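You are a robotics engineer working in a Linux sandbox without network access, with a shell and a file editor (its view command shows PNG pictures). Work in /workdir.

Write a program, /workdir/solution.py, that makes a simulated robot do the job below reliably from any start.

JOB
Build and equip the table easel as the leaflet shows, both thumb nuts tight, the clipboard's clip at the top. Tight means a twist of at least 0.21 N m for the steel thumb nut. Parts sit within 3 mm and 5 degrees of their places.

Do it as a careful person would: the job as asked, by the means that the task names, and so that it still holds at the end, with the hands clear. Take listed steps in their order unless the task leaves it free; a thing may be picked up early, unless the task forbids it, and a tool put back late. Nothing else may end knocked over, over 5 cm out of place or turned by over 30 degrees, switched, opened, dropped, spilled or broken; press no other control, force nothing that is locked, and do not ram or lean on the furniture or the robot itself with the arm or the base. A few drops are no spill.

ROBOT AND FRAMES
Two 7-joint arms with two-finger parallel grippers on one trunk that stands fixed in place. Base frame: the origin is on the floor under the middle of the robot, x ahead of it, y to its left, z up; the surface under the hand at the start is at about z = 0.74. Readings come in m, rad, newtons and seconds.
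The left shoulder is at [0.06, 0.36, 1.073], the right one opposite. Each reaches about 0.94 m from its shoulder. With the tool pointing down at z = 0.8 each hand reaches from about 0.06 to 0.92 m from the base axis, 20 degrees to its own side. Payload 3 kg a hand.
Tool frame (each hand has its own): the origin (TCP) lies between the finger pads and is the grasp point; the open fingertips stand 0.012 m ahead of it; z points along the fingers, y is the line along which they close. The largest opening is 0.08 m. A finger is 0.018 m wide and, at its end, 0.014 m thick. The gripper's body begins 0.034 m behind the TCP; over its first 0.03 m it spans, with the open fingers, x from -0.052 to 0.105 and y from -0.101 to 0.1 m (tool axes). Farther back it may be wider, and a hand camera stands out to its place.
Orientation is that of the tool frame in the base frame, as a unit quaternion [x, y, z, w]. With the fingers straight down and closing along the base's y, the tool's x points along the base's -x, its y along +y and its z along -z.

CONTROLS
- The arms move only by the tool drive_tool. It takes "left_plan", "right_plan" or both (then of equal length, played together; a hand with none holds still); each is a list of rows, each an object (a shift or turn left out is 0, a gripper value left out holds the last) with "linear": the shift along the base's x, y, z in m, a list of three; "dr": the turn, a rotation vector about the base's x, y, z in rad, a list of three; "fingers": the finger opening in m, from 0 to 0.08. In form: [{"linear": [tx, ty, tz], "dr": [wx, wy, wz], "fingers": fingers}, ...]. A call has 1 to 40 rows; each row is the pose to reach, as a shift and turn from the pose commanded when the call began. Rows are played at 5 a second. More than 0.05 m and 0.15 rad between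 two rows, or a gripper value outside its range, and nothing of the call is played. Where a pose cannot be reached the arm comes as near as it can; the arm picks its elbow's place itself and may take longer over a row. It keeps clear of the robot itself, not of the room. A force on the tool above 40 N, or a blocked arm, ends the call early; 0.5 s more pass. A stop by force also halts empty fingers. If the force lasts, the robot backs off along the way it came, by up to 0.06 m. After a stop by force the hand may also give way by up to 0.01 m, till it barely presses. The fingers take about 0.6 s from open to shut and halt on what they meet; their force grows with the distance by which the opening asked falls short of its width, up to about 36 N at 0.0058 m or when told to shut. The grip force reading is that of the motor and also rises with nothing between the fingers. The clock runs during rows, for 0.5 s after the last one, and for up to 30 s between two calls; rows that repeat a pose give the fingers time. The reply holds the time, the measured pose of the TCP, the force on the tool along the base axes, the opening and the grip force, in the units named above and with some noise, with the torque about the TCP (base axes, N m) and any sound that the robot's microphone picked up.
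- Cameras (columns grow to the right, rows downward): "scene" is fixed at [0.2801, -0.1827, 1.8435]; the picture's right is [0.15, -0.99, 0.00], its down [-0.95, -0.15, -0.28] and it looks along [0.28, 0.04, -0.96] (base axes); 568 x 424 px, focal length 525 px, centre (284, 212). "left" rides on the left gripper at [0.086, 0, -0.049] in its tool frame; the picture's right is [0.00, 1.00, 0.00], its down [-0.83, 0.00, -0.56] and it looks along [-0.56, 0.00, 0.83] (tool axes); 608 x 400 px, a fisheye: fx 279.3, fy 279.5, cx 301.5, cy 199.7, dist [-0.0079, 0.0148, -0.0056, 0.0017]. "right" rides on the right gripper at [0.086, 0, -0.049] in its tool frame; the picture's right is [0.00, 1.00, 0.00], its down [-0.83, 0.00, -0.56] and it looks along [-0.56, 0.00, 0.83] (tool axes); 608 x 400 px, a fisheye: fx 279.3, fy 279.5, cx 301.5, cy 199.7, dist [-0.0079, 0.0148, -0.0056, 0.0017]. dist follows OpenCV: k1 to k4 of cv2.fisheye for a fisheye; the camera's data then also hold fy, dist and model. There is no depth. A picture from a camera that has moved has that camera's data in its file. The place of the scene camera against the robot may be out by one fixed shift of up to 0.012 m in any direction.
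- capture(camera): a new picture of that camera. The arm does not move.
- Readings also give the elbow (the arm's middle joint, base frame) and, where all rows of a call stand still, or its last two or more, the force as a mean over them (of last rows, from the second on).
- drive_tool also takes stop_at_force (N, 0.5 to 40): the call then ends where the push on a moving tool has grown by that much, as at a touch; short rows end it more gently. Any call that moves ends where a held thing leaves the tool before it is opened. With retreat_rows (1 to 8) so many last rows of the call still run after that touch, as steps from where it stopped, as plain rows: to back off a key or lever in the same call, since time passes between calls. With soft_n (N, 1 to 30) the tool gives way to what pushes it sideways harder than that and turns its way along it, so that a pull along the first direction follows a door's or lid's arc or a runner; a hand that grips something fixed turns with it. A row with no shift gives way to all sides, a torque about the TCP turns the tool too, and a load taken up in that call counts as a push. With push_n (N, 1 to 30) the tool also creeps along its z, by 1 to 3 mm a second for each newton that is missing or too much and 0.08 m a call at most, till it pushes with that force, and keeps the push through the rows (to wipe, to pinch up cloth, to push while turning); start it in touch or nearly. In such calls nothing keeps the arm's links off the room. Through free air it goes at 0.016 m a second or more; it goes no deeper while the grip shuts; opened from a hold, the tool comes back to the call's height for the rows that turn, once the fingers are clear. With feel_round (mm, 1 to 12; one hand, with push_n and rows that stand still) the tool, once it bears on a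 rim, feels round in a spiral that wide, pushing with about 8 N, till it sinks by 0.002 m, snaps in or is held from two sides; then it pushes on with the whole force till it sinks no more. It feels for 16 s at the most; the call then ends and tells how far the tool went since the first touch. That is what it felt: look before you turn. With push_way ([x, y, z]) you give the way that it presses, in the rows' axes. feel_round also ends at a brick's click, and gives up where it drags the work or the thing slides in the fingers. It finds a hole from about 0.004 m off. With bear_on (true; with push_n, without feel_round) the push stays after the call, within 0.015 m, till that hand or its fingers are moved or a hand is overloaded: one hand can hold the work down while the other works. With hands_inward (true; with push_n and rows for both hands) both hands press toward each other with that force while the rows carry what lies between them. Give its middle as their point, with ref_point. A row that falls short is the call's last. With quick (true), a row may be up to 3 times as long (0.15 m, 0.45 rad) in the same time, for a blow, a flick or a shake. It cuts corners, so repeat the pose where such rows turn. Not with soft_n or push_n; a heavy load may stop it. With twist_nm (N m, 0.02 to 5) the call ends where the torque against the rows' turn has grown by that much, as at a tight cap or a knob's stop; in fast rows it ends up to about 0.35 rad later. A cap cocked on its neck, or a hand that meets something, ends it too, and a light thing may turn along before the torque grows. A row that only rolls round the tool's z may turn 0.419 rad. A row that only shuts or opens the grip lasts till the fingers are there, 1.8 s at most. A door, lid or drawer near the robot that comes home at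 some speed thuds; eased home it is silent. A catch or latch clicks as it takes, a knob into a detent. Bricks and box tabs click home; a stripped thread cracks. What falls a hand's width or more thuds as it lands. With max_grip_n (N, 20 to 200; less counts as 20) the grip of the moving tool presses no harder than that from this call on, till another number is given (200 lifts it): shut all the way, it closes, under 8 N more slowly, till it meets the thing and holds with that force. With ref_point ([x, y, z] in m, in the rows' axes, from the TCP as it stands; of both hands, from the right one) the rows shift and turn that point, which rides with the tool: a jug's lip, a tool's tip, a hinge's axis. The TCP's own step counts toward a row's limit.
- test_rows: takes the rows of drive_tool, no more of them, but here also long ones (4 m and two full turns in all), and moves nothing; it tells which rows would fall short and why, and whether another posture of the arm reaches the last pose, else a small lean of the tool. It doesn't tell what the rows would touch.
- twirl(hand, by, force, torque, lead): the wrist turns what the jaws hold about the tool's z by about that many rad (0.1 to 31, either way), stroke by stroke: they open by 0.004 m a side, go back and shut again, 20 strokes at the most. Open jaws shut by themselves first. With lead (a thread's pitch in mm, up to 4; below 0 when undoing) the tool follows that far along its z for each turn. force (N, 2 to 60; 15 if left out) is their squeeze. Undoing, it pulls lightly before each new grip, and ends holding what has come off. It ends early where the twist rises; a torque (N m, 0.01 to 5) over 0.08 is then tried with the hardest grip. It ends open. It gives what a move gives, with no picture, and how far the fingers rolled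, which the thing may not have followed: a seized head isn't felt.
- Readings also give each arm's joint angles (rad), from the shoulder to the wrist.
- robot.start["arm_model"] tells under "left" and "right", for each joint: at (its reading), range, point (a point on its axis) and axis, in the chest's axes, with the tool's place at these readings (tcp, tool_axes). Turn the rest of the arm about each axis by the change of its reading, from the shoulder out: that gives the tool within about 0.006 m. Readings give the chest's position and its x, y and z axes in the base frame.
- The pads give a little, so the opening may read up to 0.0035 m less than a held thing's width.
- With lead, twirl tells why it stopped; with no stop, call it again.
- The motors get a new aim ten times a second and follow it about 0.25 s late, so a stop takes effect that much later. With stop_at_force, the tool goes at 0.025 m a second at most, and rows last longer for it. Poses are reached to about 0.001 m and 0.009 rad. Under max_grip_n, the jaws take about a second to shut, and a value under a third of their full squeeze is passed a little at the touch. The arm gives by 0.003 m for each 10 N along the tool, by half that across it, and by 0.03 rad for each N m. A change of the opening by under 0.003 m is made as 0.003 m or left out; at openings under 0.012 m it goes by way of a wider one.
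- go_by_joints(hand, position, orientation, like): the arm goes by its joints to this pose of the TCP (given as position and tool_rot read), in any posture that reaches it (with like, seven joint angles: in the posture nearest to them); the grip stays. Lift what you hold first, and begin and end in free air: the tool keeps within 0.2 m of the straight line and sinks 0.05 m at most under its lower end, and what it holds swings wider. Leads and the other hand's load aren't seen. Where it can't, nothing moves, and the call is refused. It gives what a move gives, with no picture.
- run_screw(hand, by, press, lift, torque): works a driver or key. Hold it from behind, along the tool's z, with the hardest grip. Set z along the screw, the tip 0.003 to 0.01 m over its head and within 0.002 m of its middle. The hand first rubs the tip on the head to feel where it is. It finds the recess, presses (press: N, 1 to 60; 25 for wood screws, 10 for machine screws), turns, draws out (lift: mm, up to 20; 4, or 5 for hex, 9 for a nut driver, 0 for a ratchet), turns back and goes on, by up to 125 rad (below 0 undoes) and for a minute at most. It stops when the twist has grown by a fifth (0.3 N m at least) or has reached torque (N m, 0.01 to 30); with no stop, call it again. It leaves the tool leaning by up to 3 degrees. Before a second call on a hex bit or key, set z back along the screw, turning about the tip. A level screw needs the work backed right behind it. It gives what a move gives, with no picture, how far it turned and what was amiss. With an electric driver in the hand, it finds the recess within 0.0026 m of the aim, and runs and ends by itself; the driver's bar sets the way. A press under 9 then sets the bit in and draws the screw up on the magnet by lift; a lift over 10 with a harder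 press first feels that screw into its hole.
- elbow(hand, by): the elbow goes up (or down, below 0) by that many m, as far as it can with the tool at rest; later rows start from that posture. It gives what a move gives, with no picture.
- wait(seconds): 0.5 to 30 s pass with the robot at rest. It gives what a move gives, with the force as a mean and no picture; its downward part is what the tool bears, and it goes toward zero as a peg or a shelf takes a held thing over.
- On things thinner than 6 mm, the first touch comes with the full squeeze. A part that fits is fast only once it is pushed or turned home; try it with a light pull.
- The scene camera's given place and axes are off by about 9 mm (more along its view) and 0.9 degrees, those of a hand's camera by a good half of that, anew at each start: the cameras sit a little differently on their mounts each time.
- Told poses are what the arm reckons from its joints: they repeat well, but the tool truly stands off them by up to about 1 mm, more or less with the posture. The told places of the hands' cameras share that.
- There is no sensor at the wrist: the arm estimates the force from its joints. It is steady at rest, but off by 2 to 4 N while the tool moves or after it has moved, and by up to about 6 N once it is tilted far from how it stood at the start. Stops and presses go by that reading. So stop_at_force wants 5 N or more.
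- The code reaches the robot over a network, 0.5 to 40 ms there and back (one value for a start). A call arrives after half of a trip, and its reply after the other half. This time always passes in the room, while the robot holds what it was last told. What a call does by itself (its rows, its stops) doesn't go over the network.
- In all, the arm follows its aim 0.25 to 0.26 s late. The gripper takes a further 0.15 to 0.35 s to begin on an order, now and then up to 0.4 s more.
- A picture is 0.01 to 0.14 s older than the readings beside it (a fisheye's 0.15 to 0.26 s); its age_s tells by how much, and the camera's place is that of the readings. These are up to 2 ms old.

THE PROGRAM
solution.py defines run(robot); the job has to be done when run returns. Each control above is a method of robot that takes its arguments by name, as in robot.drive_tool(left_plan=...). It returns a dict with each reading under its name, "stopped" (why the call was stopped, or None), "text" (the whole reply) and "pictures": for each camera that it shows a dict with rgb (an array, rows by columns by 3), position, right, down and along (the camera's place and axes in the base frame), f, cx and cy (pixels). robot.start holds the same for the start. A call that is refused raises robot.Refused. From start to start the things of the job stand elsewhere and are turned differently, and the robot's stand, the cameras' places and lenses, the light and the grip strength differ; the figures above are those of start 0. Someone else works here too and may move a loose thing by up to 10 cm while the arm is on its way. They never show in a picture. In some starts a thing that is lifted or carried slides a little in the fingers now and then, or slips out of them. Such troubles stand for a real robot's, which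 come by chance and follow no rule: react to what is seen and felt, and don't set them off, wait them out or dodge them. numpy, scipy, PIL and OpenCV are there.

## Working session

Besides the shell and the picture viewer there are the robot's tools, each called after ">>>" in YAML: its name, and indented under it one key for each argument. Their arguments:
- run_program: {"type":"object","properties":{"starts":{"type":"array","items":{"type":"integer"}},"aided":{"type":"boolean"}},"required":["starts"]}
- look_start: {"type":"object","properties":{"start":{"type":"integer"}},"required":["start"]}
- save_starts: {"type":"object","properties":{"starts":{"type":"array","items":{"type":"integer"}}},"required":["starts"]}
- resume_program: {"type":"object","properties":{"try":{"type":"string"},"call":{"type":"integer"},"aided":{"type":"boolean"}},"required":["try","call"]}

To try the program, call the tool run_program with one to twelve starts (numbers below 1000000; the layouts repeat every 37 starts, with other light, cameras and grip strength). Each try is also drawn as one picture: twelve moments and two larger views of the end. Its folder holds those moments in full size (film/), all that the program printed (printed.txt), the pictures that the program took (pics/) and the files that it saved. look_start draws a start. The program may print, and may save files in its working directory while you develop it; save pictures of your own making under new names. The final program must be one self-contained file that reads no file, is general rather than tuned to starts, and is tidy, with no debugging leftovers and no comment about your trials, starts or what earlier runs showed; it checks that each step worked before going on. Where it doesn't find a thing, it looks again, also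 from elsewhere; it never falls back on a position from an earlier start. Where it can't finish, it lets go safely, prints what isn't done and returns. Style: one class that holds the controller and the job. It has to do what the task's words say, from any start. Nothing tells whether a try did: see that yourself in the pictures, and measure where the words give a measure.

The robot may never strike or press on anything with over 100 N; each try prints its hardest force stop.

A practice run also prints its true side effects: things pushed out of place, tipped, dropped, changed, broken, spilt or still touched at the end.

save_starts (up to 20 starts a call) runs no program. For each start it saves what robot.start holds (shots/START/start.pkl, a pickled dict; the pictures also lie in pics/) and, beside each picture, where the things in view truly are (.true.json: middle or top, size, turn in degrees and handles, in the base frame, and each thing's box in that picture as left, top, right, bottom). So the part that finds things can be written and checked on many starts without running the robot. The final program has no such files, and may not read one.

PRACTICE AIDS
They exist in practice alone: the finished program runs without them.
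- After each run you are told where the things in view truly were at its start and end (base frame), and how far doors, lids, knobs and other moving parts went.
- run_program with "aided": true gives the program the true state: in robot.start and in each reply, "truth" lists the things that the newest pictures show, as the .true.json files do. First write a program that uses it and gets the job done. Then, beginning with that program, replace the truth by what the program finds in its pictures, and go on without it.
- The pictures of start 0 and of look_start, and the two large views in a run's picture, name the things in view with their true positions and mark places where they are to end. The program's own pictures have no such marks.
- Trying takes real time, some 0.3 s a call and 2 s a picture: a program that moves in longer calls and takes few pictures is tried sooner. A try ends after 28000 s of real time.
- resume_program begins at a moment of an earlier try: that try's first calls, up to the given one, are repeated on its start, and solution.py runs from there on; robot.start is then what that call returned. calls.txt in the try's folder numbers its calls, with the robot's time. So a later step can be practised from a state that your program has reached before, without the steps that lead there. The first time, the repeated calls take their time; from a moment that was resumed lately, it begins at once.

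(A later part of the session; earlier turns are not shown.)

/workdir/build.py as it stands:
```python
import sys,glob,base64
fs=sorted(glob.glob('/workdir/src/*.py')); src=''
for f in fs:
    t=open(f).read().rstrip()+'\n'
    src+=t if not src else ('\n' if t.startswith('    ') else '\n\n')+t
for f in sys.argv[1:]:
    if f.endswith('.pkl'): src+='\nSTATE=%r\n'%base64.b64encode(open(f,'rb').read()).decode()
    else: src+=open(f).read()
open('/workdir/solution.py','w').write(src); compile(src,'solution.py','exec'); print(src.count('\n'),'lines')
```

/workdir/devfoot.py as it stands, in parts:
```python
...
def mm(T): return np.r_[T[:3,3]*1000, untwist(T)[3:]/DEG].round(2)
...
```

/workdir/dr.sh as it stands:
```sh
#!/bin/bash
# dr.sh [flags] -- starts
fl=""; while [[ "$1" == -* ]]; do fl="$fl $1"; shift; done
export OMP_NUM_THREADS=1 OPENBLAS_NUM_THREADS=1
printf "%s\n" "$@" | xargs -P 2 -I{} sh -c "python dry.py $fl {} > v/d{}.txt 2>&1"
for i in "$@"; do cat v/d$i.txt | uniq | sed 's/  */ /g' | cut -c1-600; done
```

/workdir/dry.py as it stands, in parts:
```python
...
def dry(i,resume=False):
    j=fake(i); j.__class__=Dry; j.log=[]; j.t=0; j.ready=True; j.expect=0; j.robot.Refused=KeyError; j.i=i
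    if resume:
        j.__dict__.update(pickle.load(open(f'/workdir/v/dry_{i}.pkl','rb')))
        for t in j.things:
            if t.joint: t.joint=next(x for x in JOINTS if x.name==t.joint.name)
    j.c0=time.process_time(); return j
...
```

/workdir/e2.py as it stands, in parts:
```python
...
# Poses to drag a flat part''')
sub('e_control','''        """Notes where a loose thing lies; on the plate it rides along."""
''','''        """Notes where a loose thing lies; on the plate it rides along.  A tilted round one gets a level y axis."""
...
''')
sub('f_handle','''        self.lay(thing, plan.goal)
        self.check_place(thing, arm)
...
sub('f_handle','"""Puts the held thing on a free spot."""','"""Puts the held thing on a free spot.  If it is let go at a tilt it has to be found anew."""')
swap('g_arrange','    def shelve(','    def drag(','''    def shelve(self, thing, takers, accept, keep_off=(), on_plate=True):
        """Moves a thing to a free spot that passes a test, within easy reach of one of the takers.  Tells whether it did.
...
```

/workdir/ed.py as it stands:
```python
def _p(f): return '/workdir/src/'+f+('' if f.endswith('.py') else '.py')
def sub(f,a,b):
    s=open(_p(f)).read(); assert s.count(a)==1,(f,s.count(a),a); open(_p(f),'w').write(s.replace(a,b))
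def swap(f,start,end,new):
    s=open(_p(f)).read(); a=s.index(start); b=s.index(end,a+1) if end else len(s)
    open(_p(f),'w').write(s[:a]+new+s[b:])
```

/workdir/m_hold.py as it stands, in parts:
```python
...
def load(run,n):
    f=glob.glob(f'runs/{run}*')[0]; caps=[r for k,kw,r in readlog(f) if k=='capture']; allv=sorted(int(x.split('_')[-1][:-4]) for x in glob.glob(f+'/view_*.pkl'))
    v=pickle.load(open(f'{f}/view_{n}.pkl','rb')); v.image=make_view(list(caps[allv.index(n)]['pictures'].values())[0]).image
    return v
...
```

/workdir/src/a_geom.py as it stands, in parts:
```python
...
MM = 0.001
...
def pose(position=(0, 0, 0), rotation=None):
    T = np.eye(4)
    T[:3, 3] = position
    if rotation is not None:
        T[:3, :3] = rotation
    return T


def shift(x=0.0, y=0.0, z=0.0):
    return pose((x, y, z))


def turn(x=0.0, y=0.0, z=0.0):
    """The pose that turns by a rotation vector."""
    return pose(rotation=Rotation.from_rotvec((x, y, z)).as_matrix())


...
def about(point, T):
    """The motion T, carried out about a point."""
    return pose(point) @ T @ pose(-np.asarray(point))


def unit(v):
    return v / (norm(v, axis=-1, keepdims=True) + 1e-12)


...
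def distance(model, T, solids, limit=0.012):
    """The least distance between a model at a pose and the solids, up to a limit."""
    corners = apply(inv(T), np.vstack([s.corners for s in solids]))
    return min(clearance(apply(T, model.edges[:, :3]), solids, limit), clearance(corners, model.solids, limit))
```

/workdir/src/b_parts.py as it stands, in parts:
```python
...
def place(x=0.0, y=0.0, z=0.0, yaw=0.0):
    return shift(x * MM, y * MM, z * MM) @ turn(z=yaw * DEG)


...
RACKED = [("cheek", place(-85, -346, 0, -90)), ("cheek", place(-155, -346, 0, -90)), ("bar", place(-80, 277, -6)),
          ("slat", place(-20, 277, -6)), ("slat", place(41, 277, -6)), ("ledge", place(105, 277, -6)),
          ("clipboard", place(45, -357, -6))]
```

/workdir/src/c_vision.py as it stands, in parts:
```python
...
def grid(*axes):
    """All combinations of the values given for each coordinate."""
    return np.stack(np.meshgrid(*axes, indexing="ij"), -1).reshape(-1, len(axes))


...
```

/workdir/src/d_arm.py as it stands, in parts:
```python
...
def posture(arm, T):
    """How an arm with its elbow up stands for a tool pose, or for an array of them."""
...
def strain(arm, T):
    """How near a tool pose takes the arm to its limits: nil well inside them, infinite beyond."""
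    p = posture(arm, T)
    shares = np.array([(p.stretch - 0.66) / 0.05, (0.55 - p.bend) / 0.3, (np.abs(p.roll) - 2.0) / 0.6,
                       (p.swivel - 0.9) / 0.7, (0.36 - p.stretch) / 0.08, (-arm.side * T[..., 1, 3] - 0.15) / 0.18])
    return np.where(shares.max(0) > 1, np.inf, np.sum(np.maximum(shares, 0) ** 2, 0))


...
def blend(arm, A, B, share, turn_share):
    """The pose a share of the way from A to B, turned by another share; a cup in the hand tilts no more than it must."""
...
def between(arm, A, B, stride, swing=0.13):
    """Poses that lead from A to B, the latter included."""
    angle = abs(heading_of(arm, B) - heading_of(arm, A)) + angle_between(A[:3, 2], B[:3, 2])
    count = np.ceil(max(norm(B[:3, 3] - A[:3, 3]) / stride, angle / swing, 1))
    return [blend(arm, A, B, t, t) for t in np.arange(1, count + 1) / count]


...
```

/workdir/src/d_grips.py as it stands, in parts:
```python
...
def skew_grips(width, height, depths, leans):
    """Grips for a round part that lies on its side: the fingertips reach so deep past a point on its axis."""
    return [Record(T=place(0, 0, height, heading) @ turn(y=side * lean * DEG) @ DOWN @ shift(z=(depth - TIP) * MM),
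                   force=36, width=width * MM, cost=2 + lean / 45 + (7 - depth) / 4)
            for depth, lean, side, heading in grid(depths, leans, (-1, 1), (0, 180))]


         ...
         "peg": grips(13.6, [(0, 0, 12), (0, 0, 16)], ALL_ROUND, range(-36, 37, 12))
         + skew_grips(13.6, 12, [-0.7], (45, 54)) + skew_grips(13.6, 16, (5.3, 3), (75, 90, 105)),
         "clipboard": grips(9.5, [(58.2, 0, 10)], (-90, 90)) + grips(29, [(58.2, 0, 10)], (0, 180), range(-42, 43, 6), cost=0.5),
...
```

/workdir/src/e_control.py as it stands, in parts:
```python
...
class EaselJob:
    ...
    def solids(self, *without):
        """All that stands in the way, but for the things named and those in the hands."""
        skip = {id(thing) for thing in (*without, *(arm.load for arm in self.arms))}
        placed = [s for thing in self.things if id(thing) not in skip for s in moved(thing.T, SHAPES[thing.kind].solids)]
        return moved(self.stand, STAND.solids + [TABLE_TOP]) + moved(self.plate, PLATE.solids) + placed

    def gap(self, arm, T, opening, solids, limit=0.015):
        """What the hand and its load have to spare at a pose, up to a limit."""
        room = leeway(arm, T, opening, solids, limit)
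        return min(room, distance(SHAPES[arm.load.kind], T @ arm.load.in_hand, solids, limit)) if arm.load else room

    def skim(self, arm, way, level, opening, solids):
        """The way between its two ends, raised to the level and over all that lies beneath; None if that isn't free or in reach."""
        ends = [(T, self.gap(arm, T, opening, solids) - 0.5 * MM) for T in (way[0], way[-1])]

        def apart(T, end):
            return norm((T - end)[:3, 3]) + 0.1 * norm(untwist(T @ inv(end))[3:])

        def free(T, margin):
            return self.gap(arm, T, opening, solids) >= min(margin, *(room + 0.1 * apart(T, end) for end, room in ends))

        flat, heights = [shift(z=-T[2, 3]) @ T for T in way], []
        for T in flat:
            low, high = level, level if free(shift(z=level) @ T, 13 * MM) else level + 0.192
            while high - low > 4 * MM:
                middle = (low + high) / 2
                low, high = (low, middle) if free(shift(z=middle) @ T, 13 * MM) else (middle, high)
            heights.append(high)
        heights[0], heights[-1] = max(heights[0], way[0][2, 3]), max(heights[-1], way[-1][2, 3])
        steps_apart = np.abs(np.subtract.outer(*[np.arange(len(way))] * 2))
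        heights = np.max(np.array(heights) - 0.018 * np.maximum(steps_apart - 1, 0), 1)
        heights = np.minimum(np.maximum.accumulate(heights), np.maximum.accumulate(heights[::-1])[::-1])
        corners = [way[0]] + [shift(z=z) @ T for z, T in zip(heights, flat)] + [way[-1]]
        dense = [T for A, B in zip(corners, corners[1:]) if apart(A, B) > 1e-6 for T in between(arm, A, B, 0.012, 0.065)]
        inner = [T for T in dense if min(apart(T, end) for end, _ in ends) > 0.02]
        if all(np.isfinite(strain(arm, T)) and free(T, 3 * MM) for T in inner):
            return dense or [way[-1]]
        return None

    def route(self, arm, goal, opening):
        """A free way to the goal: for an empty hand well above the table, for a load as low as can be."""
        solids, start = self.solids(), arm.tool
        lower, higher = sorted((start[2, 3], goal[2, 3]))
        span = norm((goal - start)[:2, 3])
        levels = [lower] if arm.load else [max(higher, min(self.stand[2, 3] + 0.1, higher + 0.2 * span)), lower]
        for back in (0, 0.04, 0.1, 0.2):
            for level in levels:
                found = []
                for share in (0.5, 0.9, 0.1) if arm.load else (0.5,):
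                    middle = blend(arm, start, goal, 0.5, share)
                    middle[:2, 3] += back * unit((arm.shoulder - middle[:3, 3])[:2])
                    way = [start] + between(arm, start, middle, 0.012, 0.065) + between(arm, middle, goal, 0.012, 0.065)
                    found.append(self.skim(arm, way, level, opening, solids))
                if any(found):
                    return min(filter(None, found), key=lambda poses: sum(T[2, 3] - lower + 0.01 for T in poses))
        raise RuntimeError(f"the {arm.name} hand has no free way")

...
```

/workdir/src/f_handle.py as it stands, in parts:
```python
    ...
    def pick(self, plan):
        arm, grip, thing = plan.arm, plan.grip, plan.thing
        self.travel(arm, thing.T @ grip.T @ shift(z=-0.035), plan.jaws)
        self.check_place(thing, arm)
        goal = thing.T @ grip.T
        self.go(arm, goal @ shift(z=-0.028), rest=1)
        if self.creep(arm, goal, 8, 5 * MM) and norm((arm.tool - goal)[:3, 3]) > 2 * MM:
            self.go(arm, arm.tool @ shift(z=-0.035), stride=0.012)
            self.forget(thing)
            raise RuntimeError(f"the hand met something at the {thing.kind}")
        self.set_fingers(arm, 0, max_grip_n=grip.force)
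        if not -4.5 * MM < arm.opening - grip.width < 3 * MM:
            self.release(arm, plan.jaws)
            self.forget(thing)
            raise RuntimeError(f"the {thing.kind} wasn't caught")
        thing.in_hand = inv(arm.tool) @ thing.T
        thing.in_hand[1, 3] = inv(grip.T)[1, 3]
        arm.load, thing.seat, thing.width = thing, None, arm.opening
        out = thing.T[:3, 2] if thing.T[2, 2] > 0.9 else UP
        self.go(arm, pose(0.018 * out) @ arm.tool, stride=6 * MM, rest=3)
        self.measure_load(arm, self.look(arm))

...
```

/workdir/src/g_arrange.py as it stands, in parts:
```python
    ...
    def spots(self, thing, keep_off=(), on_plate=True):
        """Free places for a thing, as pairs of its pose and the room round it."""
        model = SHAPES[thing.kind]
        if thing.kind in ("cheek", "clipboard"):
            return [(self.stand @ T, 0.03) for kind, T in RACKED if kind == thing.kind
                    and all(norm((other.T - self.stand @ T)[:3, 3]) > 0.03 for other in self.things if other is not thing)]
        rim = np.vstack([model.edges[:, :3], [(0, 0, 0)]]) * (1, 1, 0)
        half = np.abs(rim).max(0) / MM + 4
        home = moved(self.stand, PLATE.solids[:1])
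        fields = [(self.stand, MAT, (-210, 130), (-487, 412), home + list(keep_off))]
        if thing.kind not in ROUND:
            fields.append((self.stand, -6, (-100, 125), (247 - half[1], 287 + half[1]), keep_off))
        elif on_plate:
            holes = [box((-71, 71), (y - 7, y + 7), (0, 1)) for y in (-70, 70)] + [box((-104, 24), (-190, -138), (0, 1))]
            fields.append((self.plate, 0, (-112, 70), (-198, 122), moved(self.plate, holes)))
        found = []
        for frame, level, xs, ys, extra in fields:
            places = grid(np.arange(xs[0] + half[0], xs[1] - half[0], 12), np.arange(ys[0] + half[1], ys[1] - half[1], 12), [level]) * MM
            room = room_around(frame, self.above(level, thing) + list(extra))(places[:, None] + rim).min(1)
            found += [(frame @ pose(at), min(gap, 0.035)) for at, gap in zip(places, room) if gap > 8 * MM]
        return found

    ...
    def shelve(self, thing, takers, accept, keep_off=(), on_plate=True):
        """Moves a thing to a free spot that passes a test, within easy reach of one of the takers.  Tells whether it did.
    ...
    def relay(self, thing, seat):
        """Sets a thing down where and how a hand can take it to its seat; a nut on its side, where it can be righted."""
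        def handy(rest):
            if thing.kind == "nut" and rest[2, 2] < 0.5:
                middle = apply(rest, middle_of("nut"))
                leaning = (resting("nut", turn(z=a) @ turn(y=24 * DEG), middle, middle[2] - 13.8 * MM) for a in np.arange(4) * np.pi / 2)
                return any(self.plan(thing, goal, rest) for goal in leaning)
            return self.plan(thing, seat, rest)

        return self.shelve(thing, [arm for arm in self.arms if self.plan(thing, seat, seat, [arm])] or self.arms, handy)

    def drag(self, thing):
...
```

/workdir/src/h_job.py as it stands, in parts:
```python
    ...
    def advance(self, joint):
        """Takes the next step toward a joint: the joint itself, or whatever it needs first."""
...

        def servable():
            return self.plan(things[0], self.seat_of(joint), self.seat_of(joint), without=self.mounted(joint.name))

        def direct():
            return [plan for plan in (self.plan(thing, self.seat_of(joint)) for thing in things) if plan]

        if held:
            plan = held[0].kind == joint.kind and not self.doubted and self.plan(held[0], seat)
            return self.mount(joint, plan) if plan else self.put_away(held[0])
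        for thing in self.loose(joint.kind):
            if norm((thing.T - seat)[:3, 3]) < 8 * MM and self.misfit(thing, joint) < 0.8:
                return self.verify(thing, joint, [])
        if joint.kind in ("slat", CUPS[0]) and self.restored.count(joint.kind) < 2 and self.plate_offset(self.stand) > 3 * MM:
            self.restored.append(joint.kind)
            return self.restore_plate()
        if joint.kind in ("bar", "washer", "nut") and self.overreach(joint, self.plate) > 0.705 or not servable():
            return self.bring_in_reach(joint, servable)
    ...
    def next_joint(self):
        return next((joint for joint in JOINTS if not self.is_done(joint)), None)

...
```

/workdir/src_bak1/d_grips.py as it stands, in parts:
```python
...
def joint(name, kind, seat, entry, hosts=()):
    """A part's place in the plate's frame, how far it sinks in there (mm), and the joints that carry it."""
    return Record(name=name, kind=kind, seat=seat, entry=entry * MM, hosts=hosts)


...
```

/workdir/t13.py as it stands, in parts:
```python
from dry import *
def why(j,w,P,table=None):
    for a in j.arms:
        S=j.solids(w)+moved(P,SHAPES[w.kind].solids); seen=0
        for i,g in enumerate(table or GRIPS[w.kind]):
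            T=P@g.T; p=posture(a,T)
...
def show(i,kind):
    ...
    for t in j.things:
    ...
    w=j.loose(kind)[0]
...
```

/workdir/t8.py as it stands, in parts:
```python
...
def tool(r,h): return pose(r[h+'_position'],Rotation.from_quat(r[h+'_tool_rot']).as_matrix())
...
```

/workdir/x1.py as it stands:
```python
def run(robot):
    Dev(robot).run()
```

```bash
cd /workdir; cat > e4.py <<'E'
from ed import *
sub('d_grips','skew_grips(13.6, 12, [-0.7], (45, 54)) + skew_grips','skew_grips(13.6, 17, [-0.7], [45]) + skew_grips(13.6, 18.3, [0.7], [54])\n         + skew_grips')
swap('g_arrange','''        if thing.kind in ("cheek", "clipboard"):''','''        rim = np''','''        if thing.kind in ("cheek", "clipboard"):
            racks = [self.stand @ T for kind, T in RACKED + [("clipboard", place(-120, -355))] if kind == thing.kind]
            return [(T, 0.03) for T in racks if distance(model, shift(z=2 * MM) @ T, self.solids(thing)) > 0.2 * MM]
''')
sub('g_arrange','''            found += [(frame @ pose(at), min(gap, 0.035)) for at, gap in zip(places, room) if gap > 8 * MM]''',
'''            inside = np.minimum(places[:, :2] / MM - (xs[0], ys[0]) - half[:2], (xs[1], ys[1]) - half[:2] - places[:, :2] / MM).min(1)
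            found += [(frame @ pose(at), min(gap, 0.035, (20 + edge) * MM)) for at, gap, edge in zip(places, room, inside) if gap > 8 * MM]''')
E
python e4.py; python t15.py | sed 's/  */ /g' | head -7;  time ./dr.sh -r 16 14
```

```text
(-170, 0) 0:P- 45:-- 90:-- 135:-r54 180:-- 225:-- 270:-- 315:-- 0.32
(-170, 100) 0:-- 45:-- 90:-- 135:-r54 180:-- 225:-- 270:-- 315:-- 0.34
(-170, -60) 0:P- 45:-- 90:-- 135:-r54 180:-- 225:-- 270:-- 315:-- 0.32
(-60, -240) 0:-r54 45:-- 90:-- 135:-- 180:-- 225:-- 270:-- 315:-- 0.21
(40, 180) 0:-- 45:-- 90:-- 135:-- 180:-- 225:P- 270:P- 315:-- 0.23
(-40, 280) 0:-- 45:P- 90:-- 135:P- 180:P- 225:P- 270:-r45 315:P- 0.27
left [ 0.24 -0.71 -0.66] [-0.24 -0.71 0.66] 0.6
16 [725. -77.]
The easel is built and equipped.
 t=1094 cpu=45 PLATE [-50. -25. 25.]; shelve peg r [-127 -224 -16]; shelve washer r [-97 9 0]; shelve nut r [-34 -12 0]; by l [10 70 56] 0.027; PLATE [0. 0. 0.]; by l [10 70 56] 0.028; PLATE [-15. 60. -5.]; by r [ 10 -70 54] 0.029; PLATE [0. 0. 0.]; by r [ -40 -164 5] 0.115; shelve blue cup l [-169 250 -16]
14 [ 825. -127.]
trouble: the right hand has no free way
giving up: a step failed too often
not done: blue cup
 t=1192 cpu=67 PLATE [-120. -10. 60.]; shelve washer r [-97 9 0]; shelve tape r [-179 204 -16]; shelve nut r [-70 -24 0]; shelve nut r [ -94 -108 0]; by r [10 70 57] 0.062; PLATE [0. 0. 0.]; by r [10 70 57] 0.065; drag slat l [-35. 0.]; shelve slat l [-192 33 -16]; drag ledge l [-125. 0.]; drag clipboard r [-35. 0.]; shelve clipboard r [-120 -355 0]; PLATE [-35. -55. -2.5]; by r [ -40 -164 5] 0.066; PLATE [0. 0. 0.]; by r [ -40 -164 5] 0.066; shelve blue cup r [-157 178 -16]
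real	1m8.122s
user	1m52.504s
sys	0m1.060s
```

```bash
cd /workdir; cat > t15.py <<'E'
from t13 import *
j=dry(14,True); jt=j.next_joint()
def route(arm,goal,opening,old=j.route):
    try: return old(arm,goal,opening)
    except RuntimeError:
        print('FAIL',arm.name,mm(inv(j.stand)@arm.tool)[:3],arm.tool[:3,2],arm.tool[:3,0],'->',mm(inv(j.stand)@goal)[:3],goal[:3,2],goal[:3,0],arm.load and arm.load.kind)
        for T in between(arm,arm.tool,goal,0.04): 
            for dz in (0,0.07):
                p=posture(arm,shift(z=dz)@T); print(mm(inv(j.stand)@T)[:3].round(),'st %.3f bend %.2f roll %.2f sw %.2f'%(p.stretch,p.bend,p.roll,p.swivel),round(j.gap(arm,shift(z=dz)@T,opening,j.solids())*1000),end=' | ')
            print()
        raise SystemExit
j.route=route
j.advance(jt); print(j.log[-2:]); j.advance(jt)
E
python t15.py | sed 's/  */ /g'
```

```text
FAIL right [-201. 378. 40.9] [ 0.35 0.2 -0.91] [-0.79 -0.46 -0.41] -> [ -78. -164. 45.9] [ 0.2 0.35 -0.91] [-0.46 -0.79 -0.41] blue cup
[-192. 339. 41.] st 0.657 bend 0.41 roll 1.20 sw 0.23 15 | [-192. 339. 41.] st 0.649 bend 0.49 roll 1.17 sw 0.20 15 | 
[-183. 301. 42.] st 0.636 bend 0.33 roll 1.08 sw 0.18 15 | [-183. 301. 42.] st 0.627 bend 0.42 roll 1.05 sw 0.14 15 | 
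[-175. 262. 42.] st 0.616 bend 0.27 roll 0.93 sw 0.09 15 | [-175. 262. 42.] st 0.608 bend 0.36 roll 0.91 sw 0.07 15 | 
[-166. 223. 42.] st 0.599 bend 0.22 roll 0.73 sw 0.04 15 | [-166. 223. 42.] st 0.590 bend 0.32 roll 0.74 sw 0.03 15 | 
[-157. 184. 43.] st 0.585 bend 0.20 roll 0.50 sw 0.20 12 | [-157. 184. 43.] st 0.575 bend 0.30 roll 0.55 sw 0.15 15 | 
[-148. 146. 43.] st 0.575 bend 0.19 roll 0.26 sw 0.38 3 | [-148. 146. 43.] st 0.564 bend 0.29 roll 0.35 sw 0.27 15 | 
[-140. 107. 43.] st 0.567 bend 0.21 roll 0.03 sw 0.53 -2 | [-140. 107. 43.] st 0.555 bend 0.30 roll 0.16 sw 0.39 15 | 
[-131. 68. 44.] st 0.563 bend 0.23 roll -0.16 sw 0.64 -1000 | [-131. 68. 44.] st 0.550 bend 0.32 roll -0.02 sw 0.49 15 | 
[-122. 30. 44.] st 0.560 bend 0.27 roll -0.32 sw 0.72 -1000 | [-122. 30. 44.] st 0.546 bend 0.35 roll -0.17 sw 0.56 15 | 
[-113. -9. 44.] st 0.558 bend 0.31 roll -0.46 sw 0.76 -1000 | [-113. -9. 44.] st 0.546 bend 0.39 roll -0.31 sw 0.61 15 | 
[-104. -48. 45.] st 0.559 bend 0.36 roll -0.57 sw 0.78 -1000 | [-104. -48. 45.] st 0.547 bend 0.44 roll -0.43 sw 0.64 15 | 
[-96. -87. 45.] st 0.562 bend 0.41 roll -0.66 sw 0.77 -14 | [-96. -87. 45.] st 0.551 bend 0.49 roll -0.53 sw 0.65 15 | 
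[ -87. -125. 46.] st 0.568 bend 0.47 roll -0.74 sw 0.76 -1000 | [ -87. -125. 46.] st 0.558 bend 0.55 roll -0.62 sw 0.65 15 | 
[ -78. -164. 46.] st 0.576 bend 0.53 roll -0.81 sw 0.73 13 | [ -78. -164. 46.] st 0.567 bend 0.61 roll -0.70 sw 0.63 15 | 
```

```bash
cd /workdir; cat > e5.py <<'E'
from ed import *
sub('e_control','''        ends = [(T, self.gap(arm, T, opening, solids) - 0.5 * MM) for T in (way[0], way[-1])]
''','''        flat, heights = [shift(z=-T[2, 3]) @ T for T in way], []
        if np.isinf([strain(arm, shift(z=level + rise) @ np.array(flat)) for rise in (0, 0.05, 0.1)]).all(0)[2:-2].any():
            return None
        ends = [(T, self.gap(arm, T, opening, solids) - 0.5 * MM) for T in (way[0], way[-1])]
''')
sub('e_control','''        flat, heights = [shift(z=-T[2, 3]) @ T for T in way], []
        for T in flat:''','''        for T in flat:''')
swap('e_control','        for back in (0, 0.04, 0.1, 0.2):','        raise RuntimeError(f"the {arm.name} hand has no free way")','''        for back, swerve, level in grid((0, 0.04, 0.1, 0.2), (0, 0.5, -0.5), levels):
            found = []
            for share in (0.5, 0.9, 0.1) if arm.load and not swerve else (0.5,):
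                middle = blend(arm, start, goal, 0.5, share)
                middle = about(middle[:3, 3], turn(z=swerve)) @ middle
                middle[:2, 3] += back * unit((arm.shoulder - middle[:3, 3])[:2])
                way = [start] + between(arm, start, middle, 0.012, 0.065) + between(arm, middle, goal, 0.012, 0.065)
                found.append(self.skim(arm, way, level, opening, solids))
            if any(found):
                return min(filter(None, found), key=lambda poses: sum(T[2, 3] - lower + 0.01 for T in poses))
''')
sub('f_handle','arm.load, thing.seat, thing.width = thing, None, arm.opening','arm.load, thing.seat, thing.width, thing.tries = thing, None, arm.opening, 0')
sub('h_job','''            plan = held[0].kind == joint.kind and not self.doubted and self.plan(held[0], seat)
''','''            held[0].tries += 1
            plan = held[0].kind == joint.kind and held[0].tries < 3 and not self.doubted and self.plan(held[0], seat)
''')
sub('g_arrange','''        return self.shelve(thing, [arm for arm in self.arms if self.plan(thing, seat, seat, [arm])] or self.arms, handy)
''','''        def in_the_open(rest):
            return all(self.plan(thing, rest, rest, [arm]) for arm in self.arms)

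        return (self.shelve(thing, [arm for arm in self.arms if self.plan(thing, seat, seat, [arm])] or self.arms, handy)
                or not in_the_open(thing.T) and self.shelve(thing, self.arms, in_the_open))
''')
sub('g_arrange','''a nut on its side, where it can be righted."""''','''a nut on its side, where it can be righted.

        Failing that it goes to where both hands can take it.
        """''')
E
python e5.py; time ./dr.sh -r 14; (./dr.sh 16 15 21 25 19 22 23 24 26 27 28 29 30 31 32 33 34 35 36 0 1 2 3 4 5 7 8 10 11 12 13 17 18 20 > v/dall.txt 2>&1 &)
```

```text
14 [ 825. -127.]
The easel is built and equipped.
 t=1193 cpu=7 PLATE [-120. -10. 60.]; shelve washer r [-97 9 0]; shelve tape r [-179 204 -16]; shelve nut r [-70 -24 0]; shelve nut r [ -94 -108 0]; by r [10 70 57] 0.062; PLATE [0. 0. 0.]; by r [10 70 57] 0.065; drag slat l [-35. 0.]; shelve slat l [-192 33 -16]; drag ledge l [-125. 0.]; drag clipboard r [-35. 0.]; shelve clipboard r [-120 -355 0]; PLATE [-35. -55. -2.5]; by r [ -40 -164 5] 0.066; PLATE [0. 0. 0.]; by r [ -40 -164 5] 0.066
real	0m7.762s
user	0m7.724s
sys	0m0.032s
```

```bash
cd /workdir; df -h . | tail -1; du -sh runs; du -sh runs/024_start1/*  | sort -h | tail -3; free -m | head -2; python build.py devfoot.py x1.py
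```

```text
/dev/vda        252G  2.6G   79G   4% /
1.1G	runs
2.8M	runs/024_start1/film
19M	runs/024_start1/pics
42M	runs/024_start1/log.pkl
               total        used        free      shared  buff/cache   available
Mem:            3984         499        3386          13         320        3485
2131 lines
```

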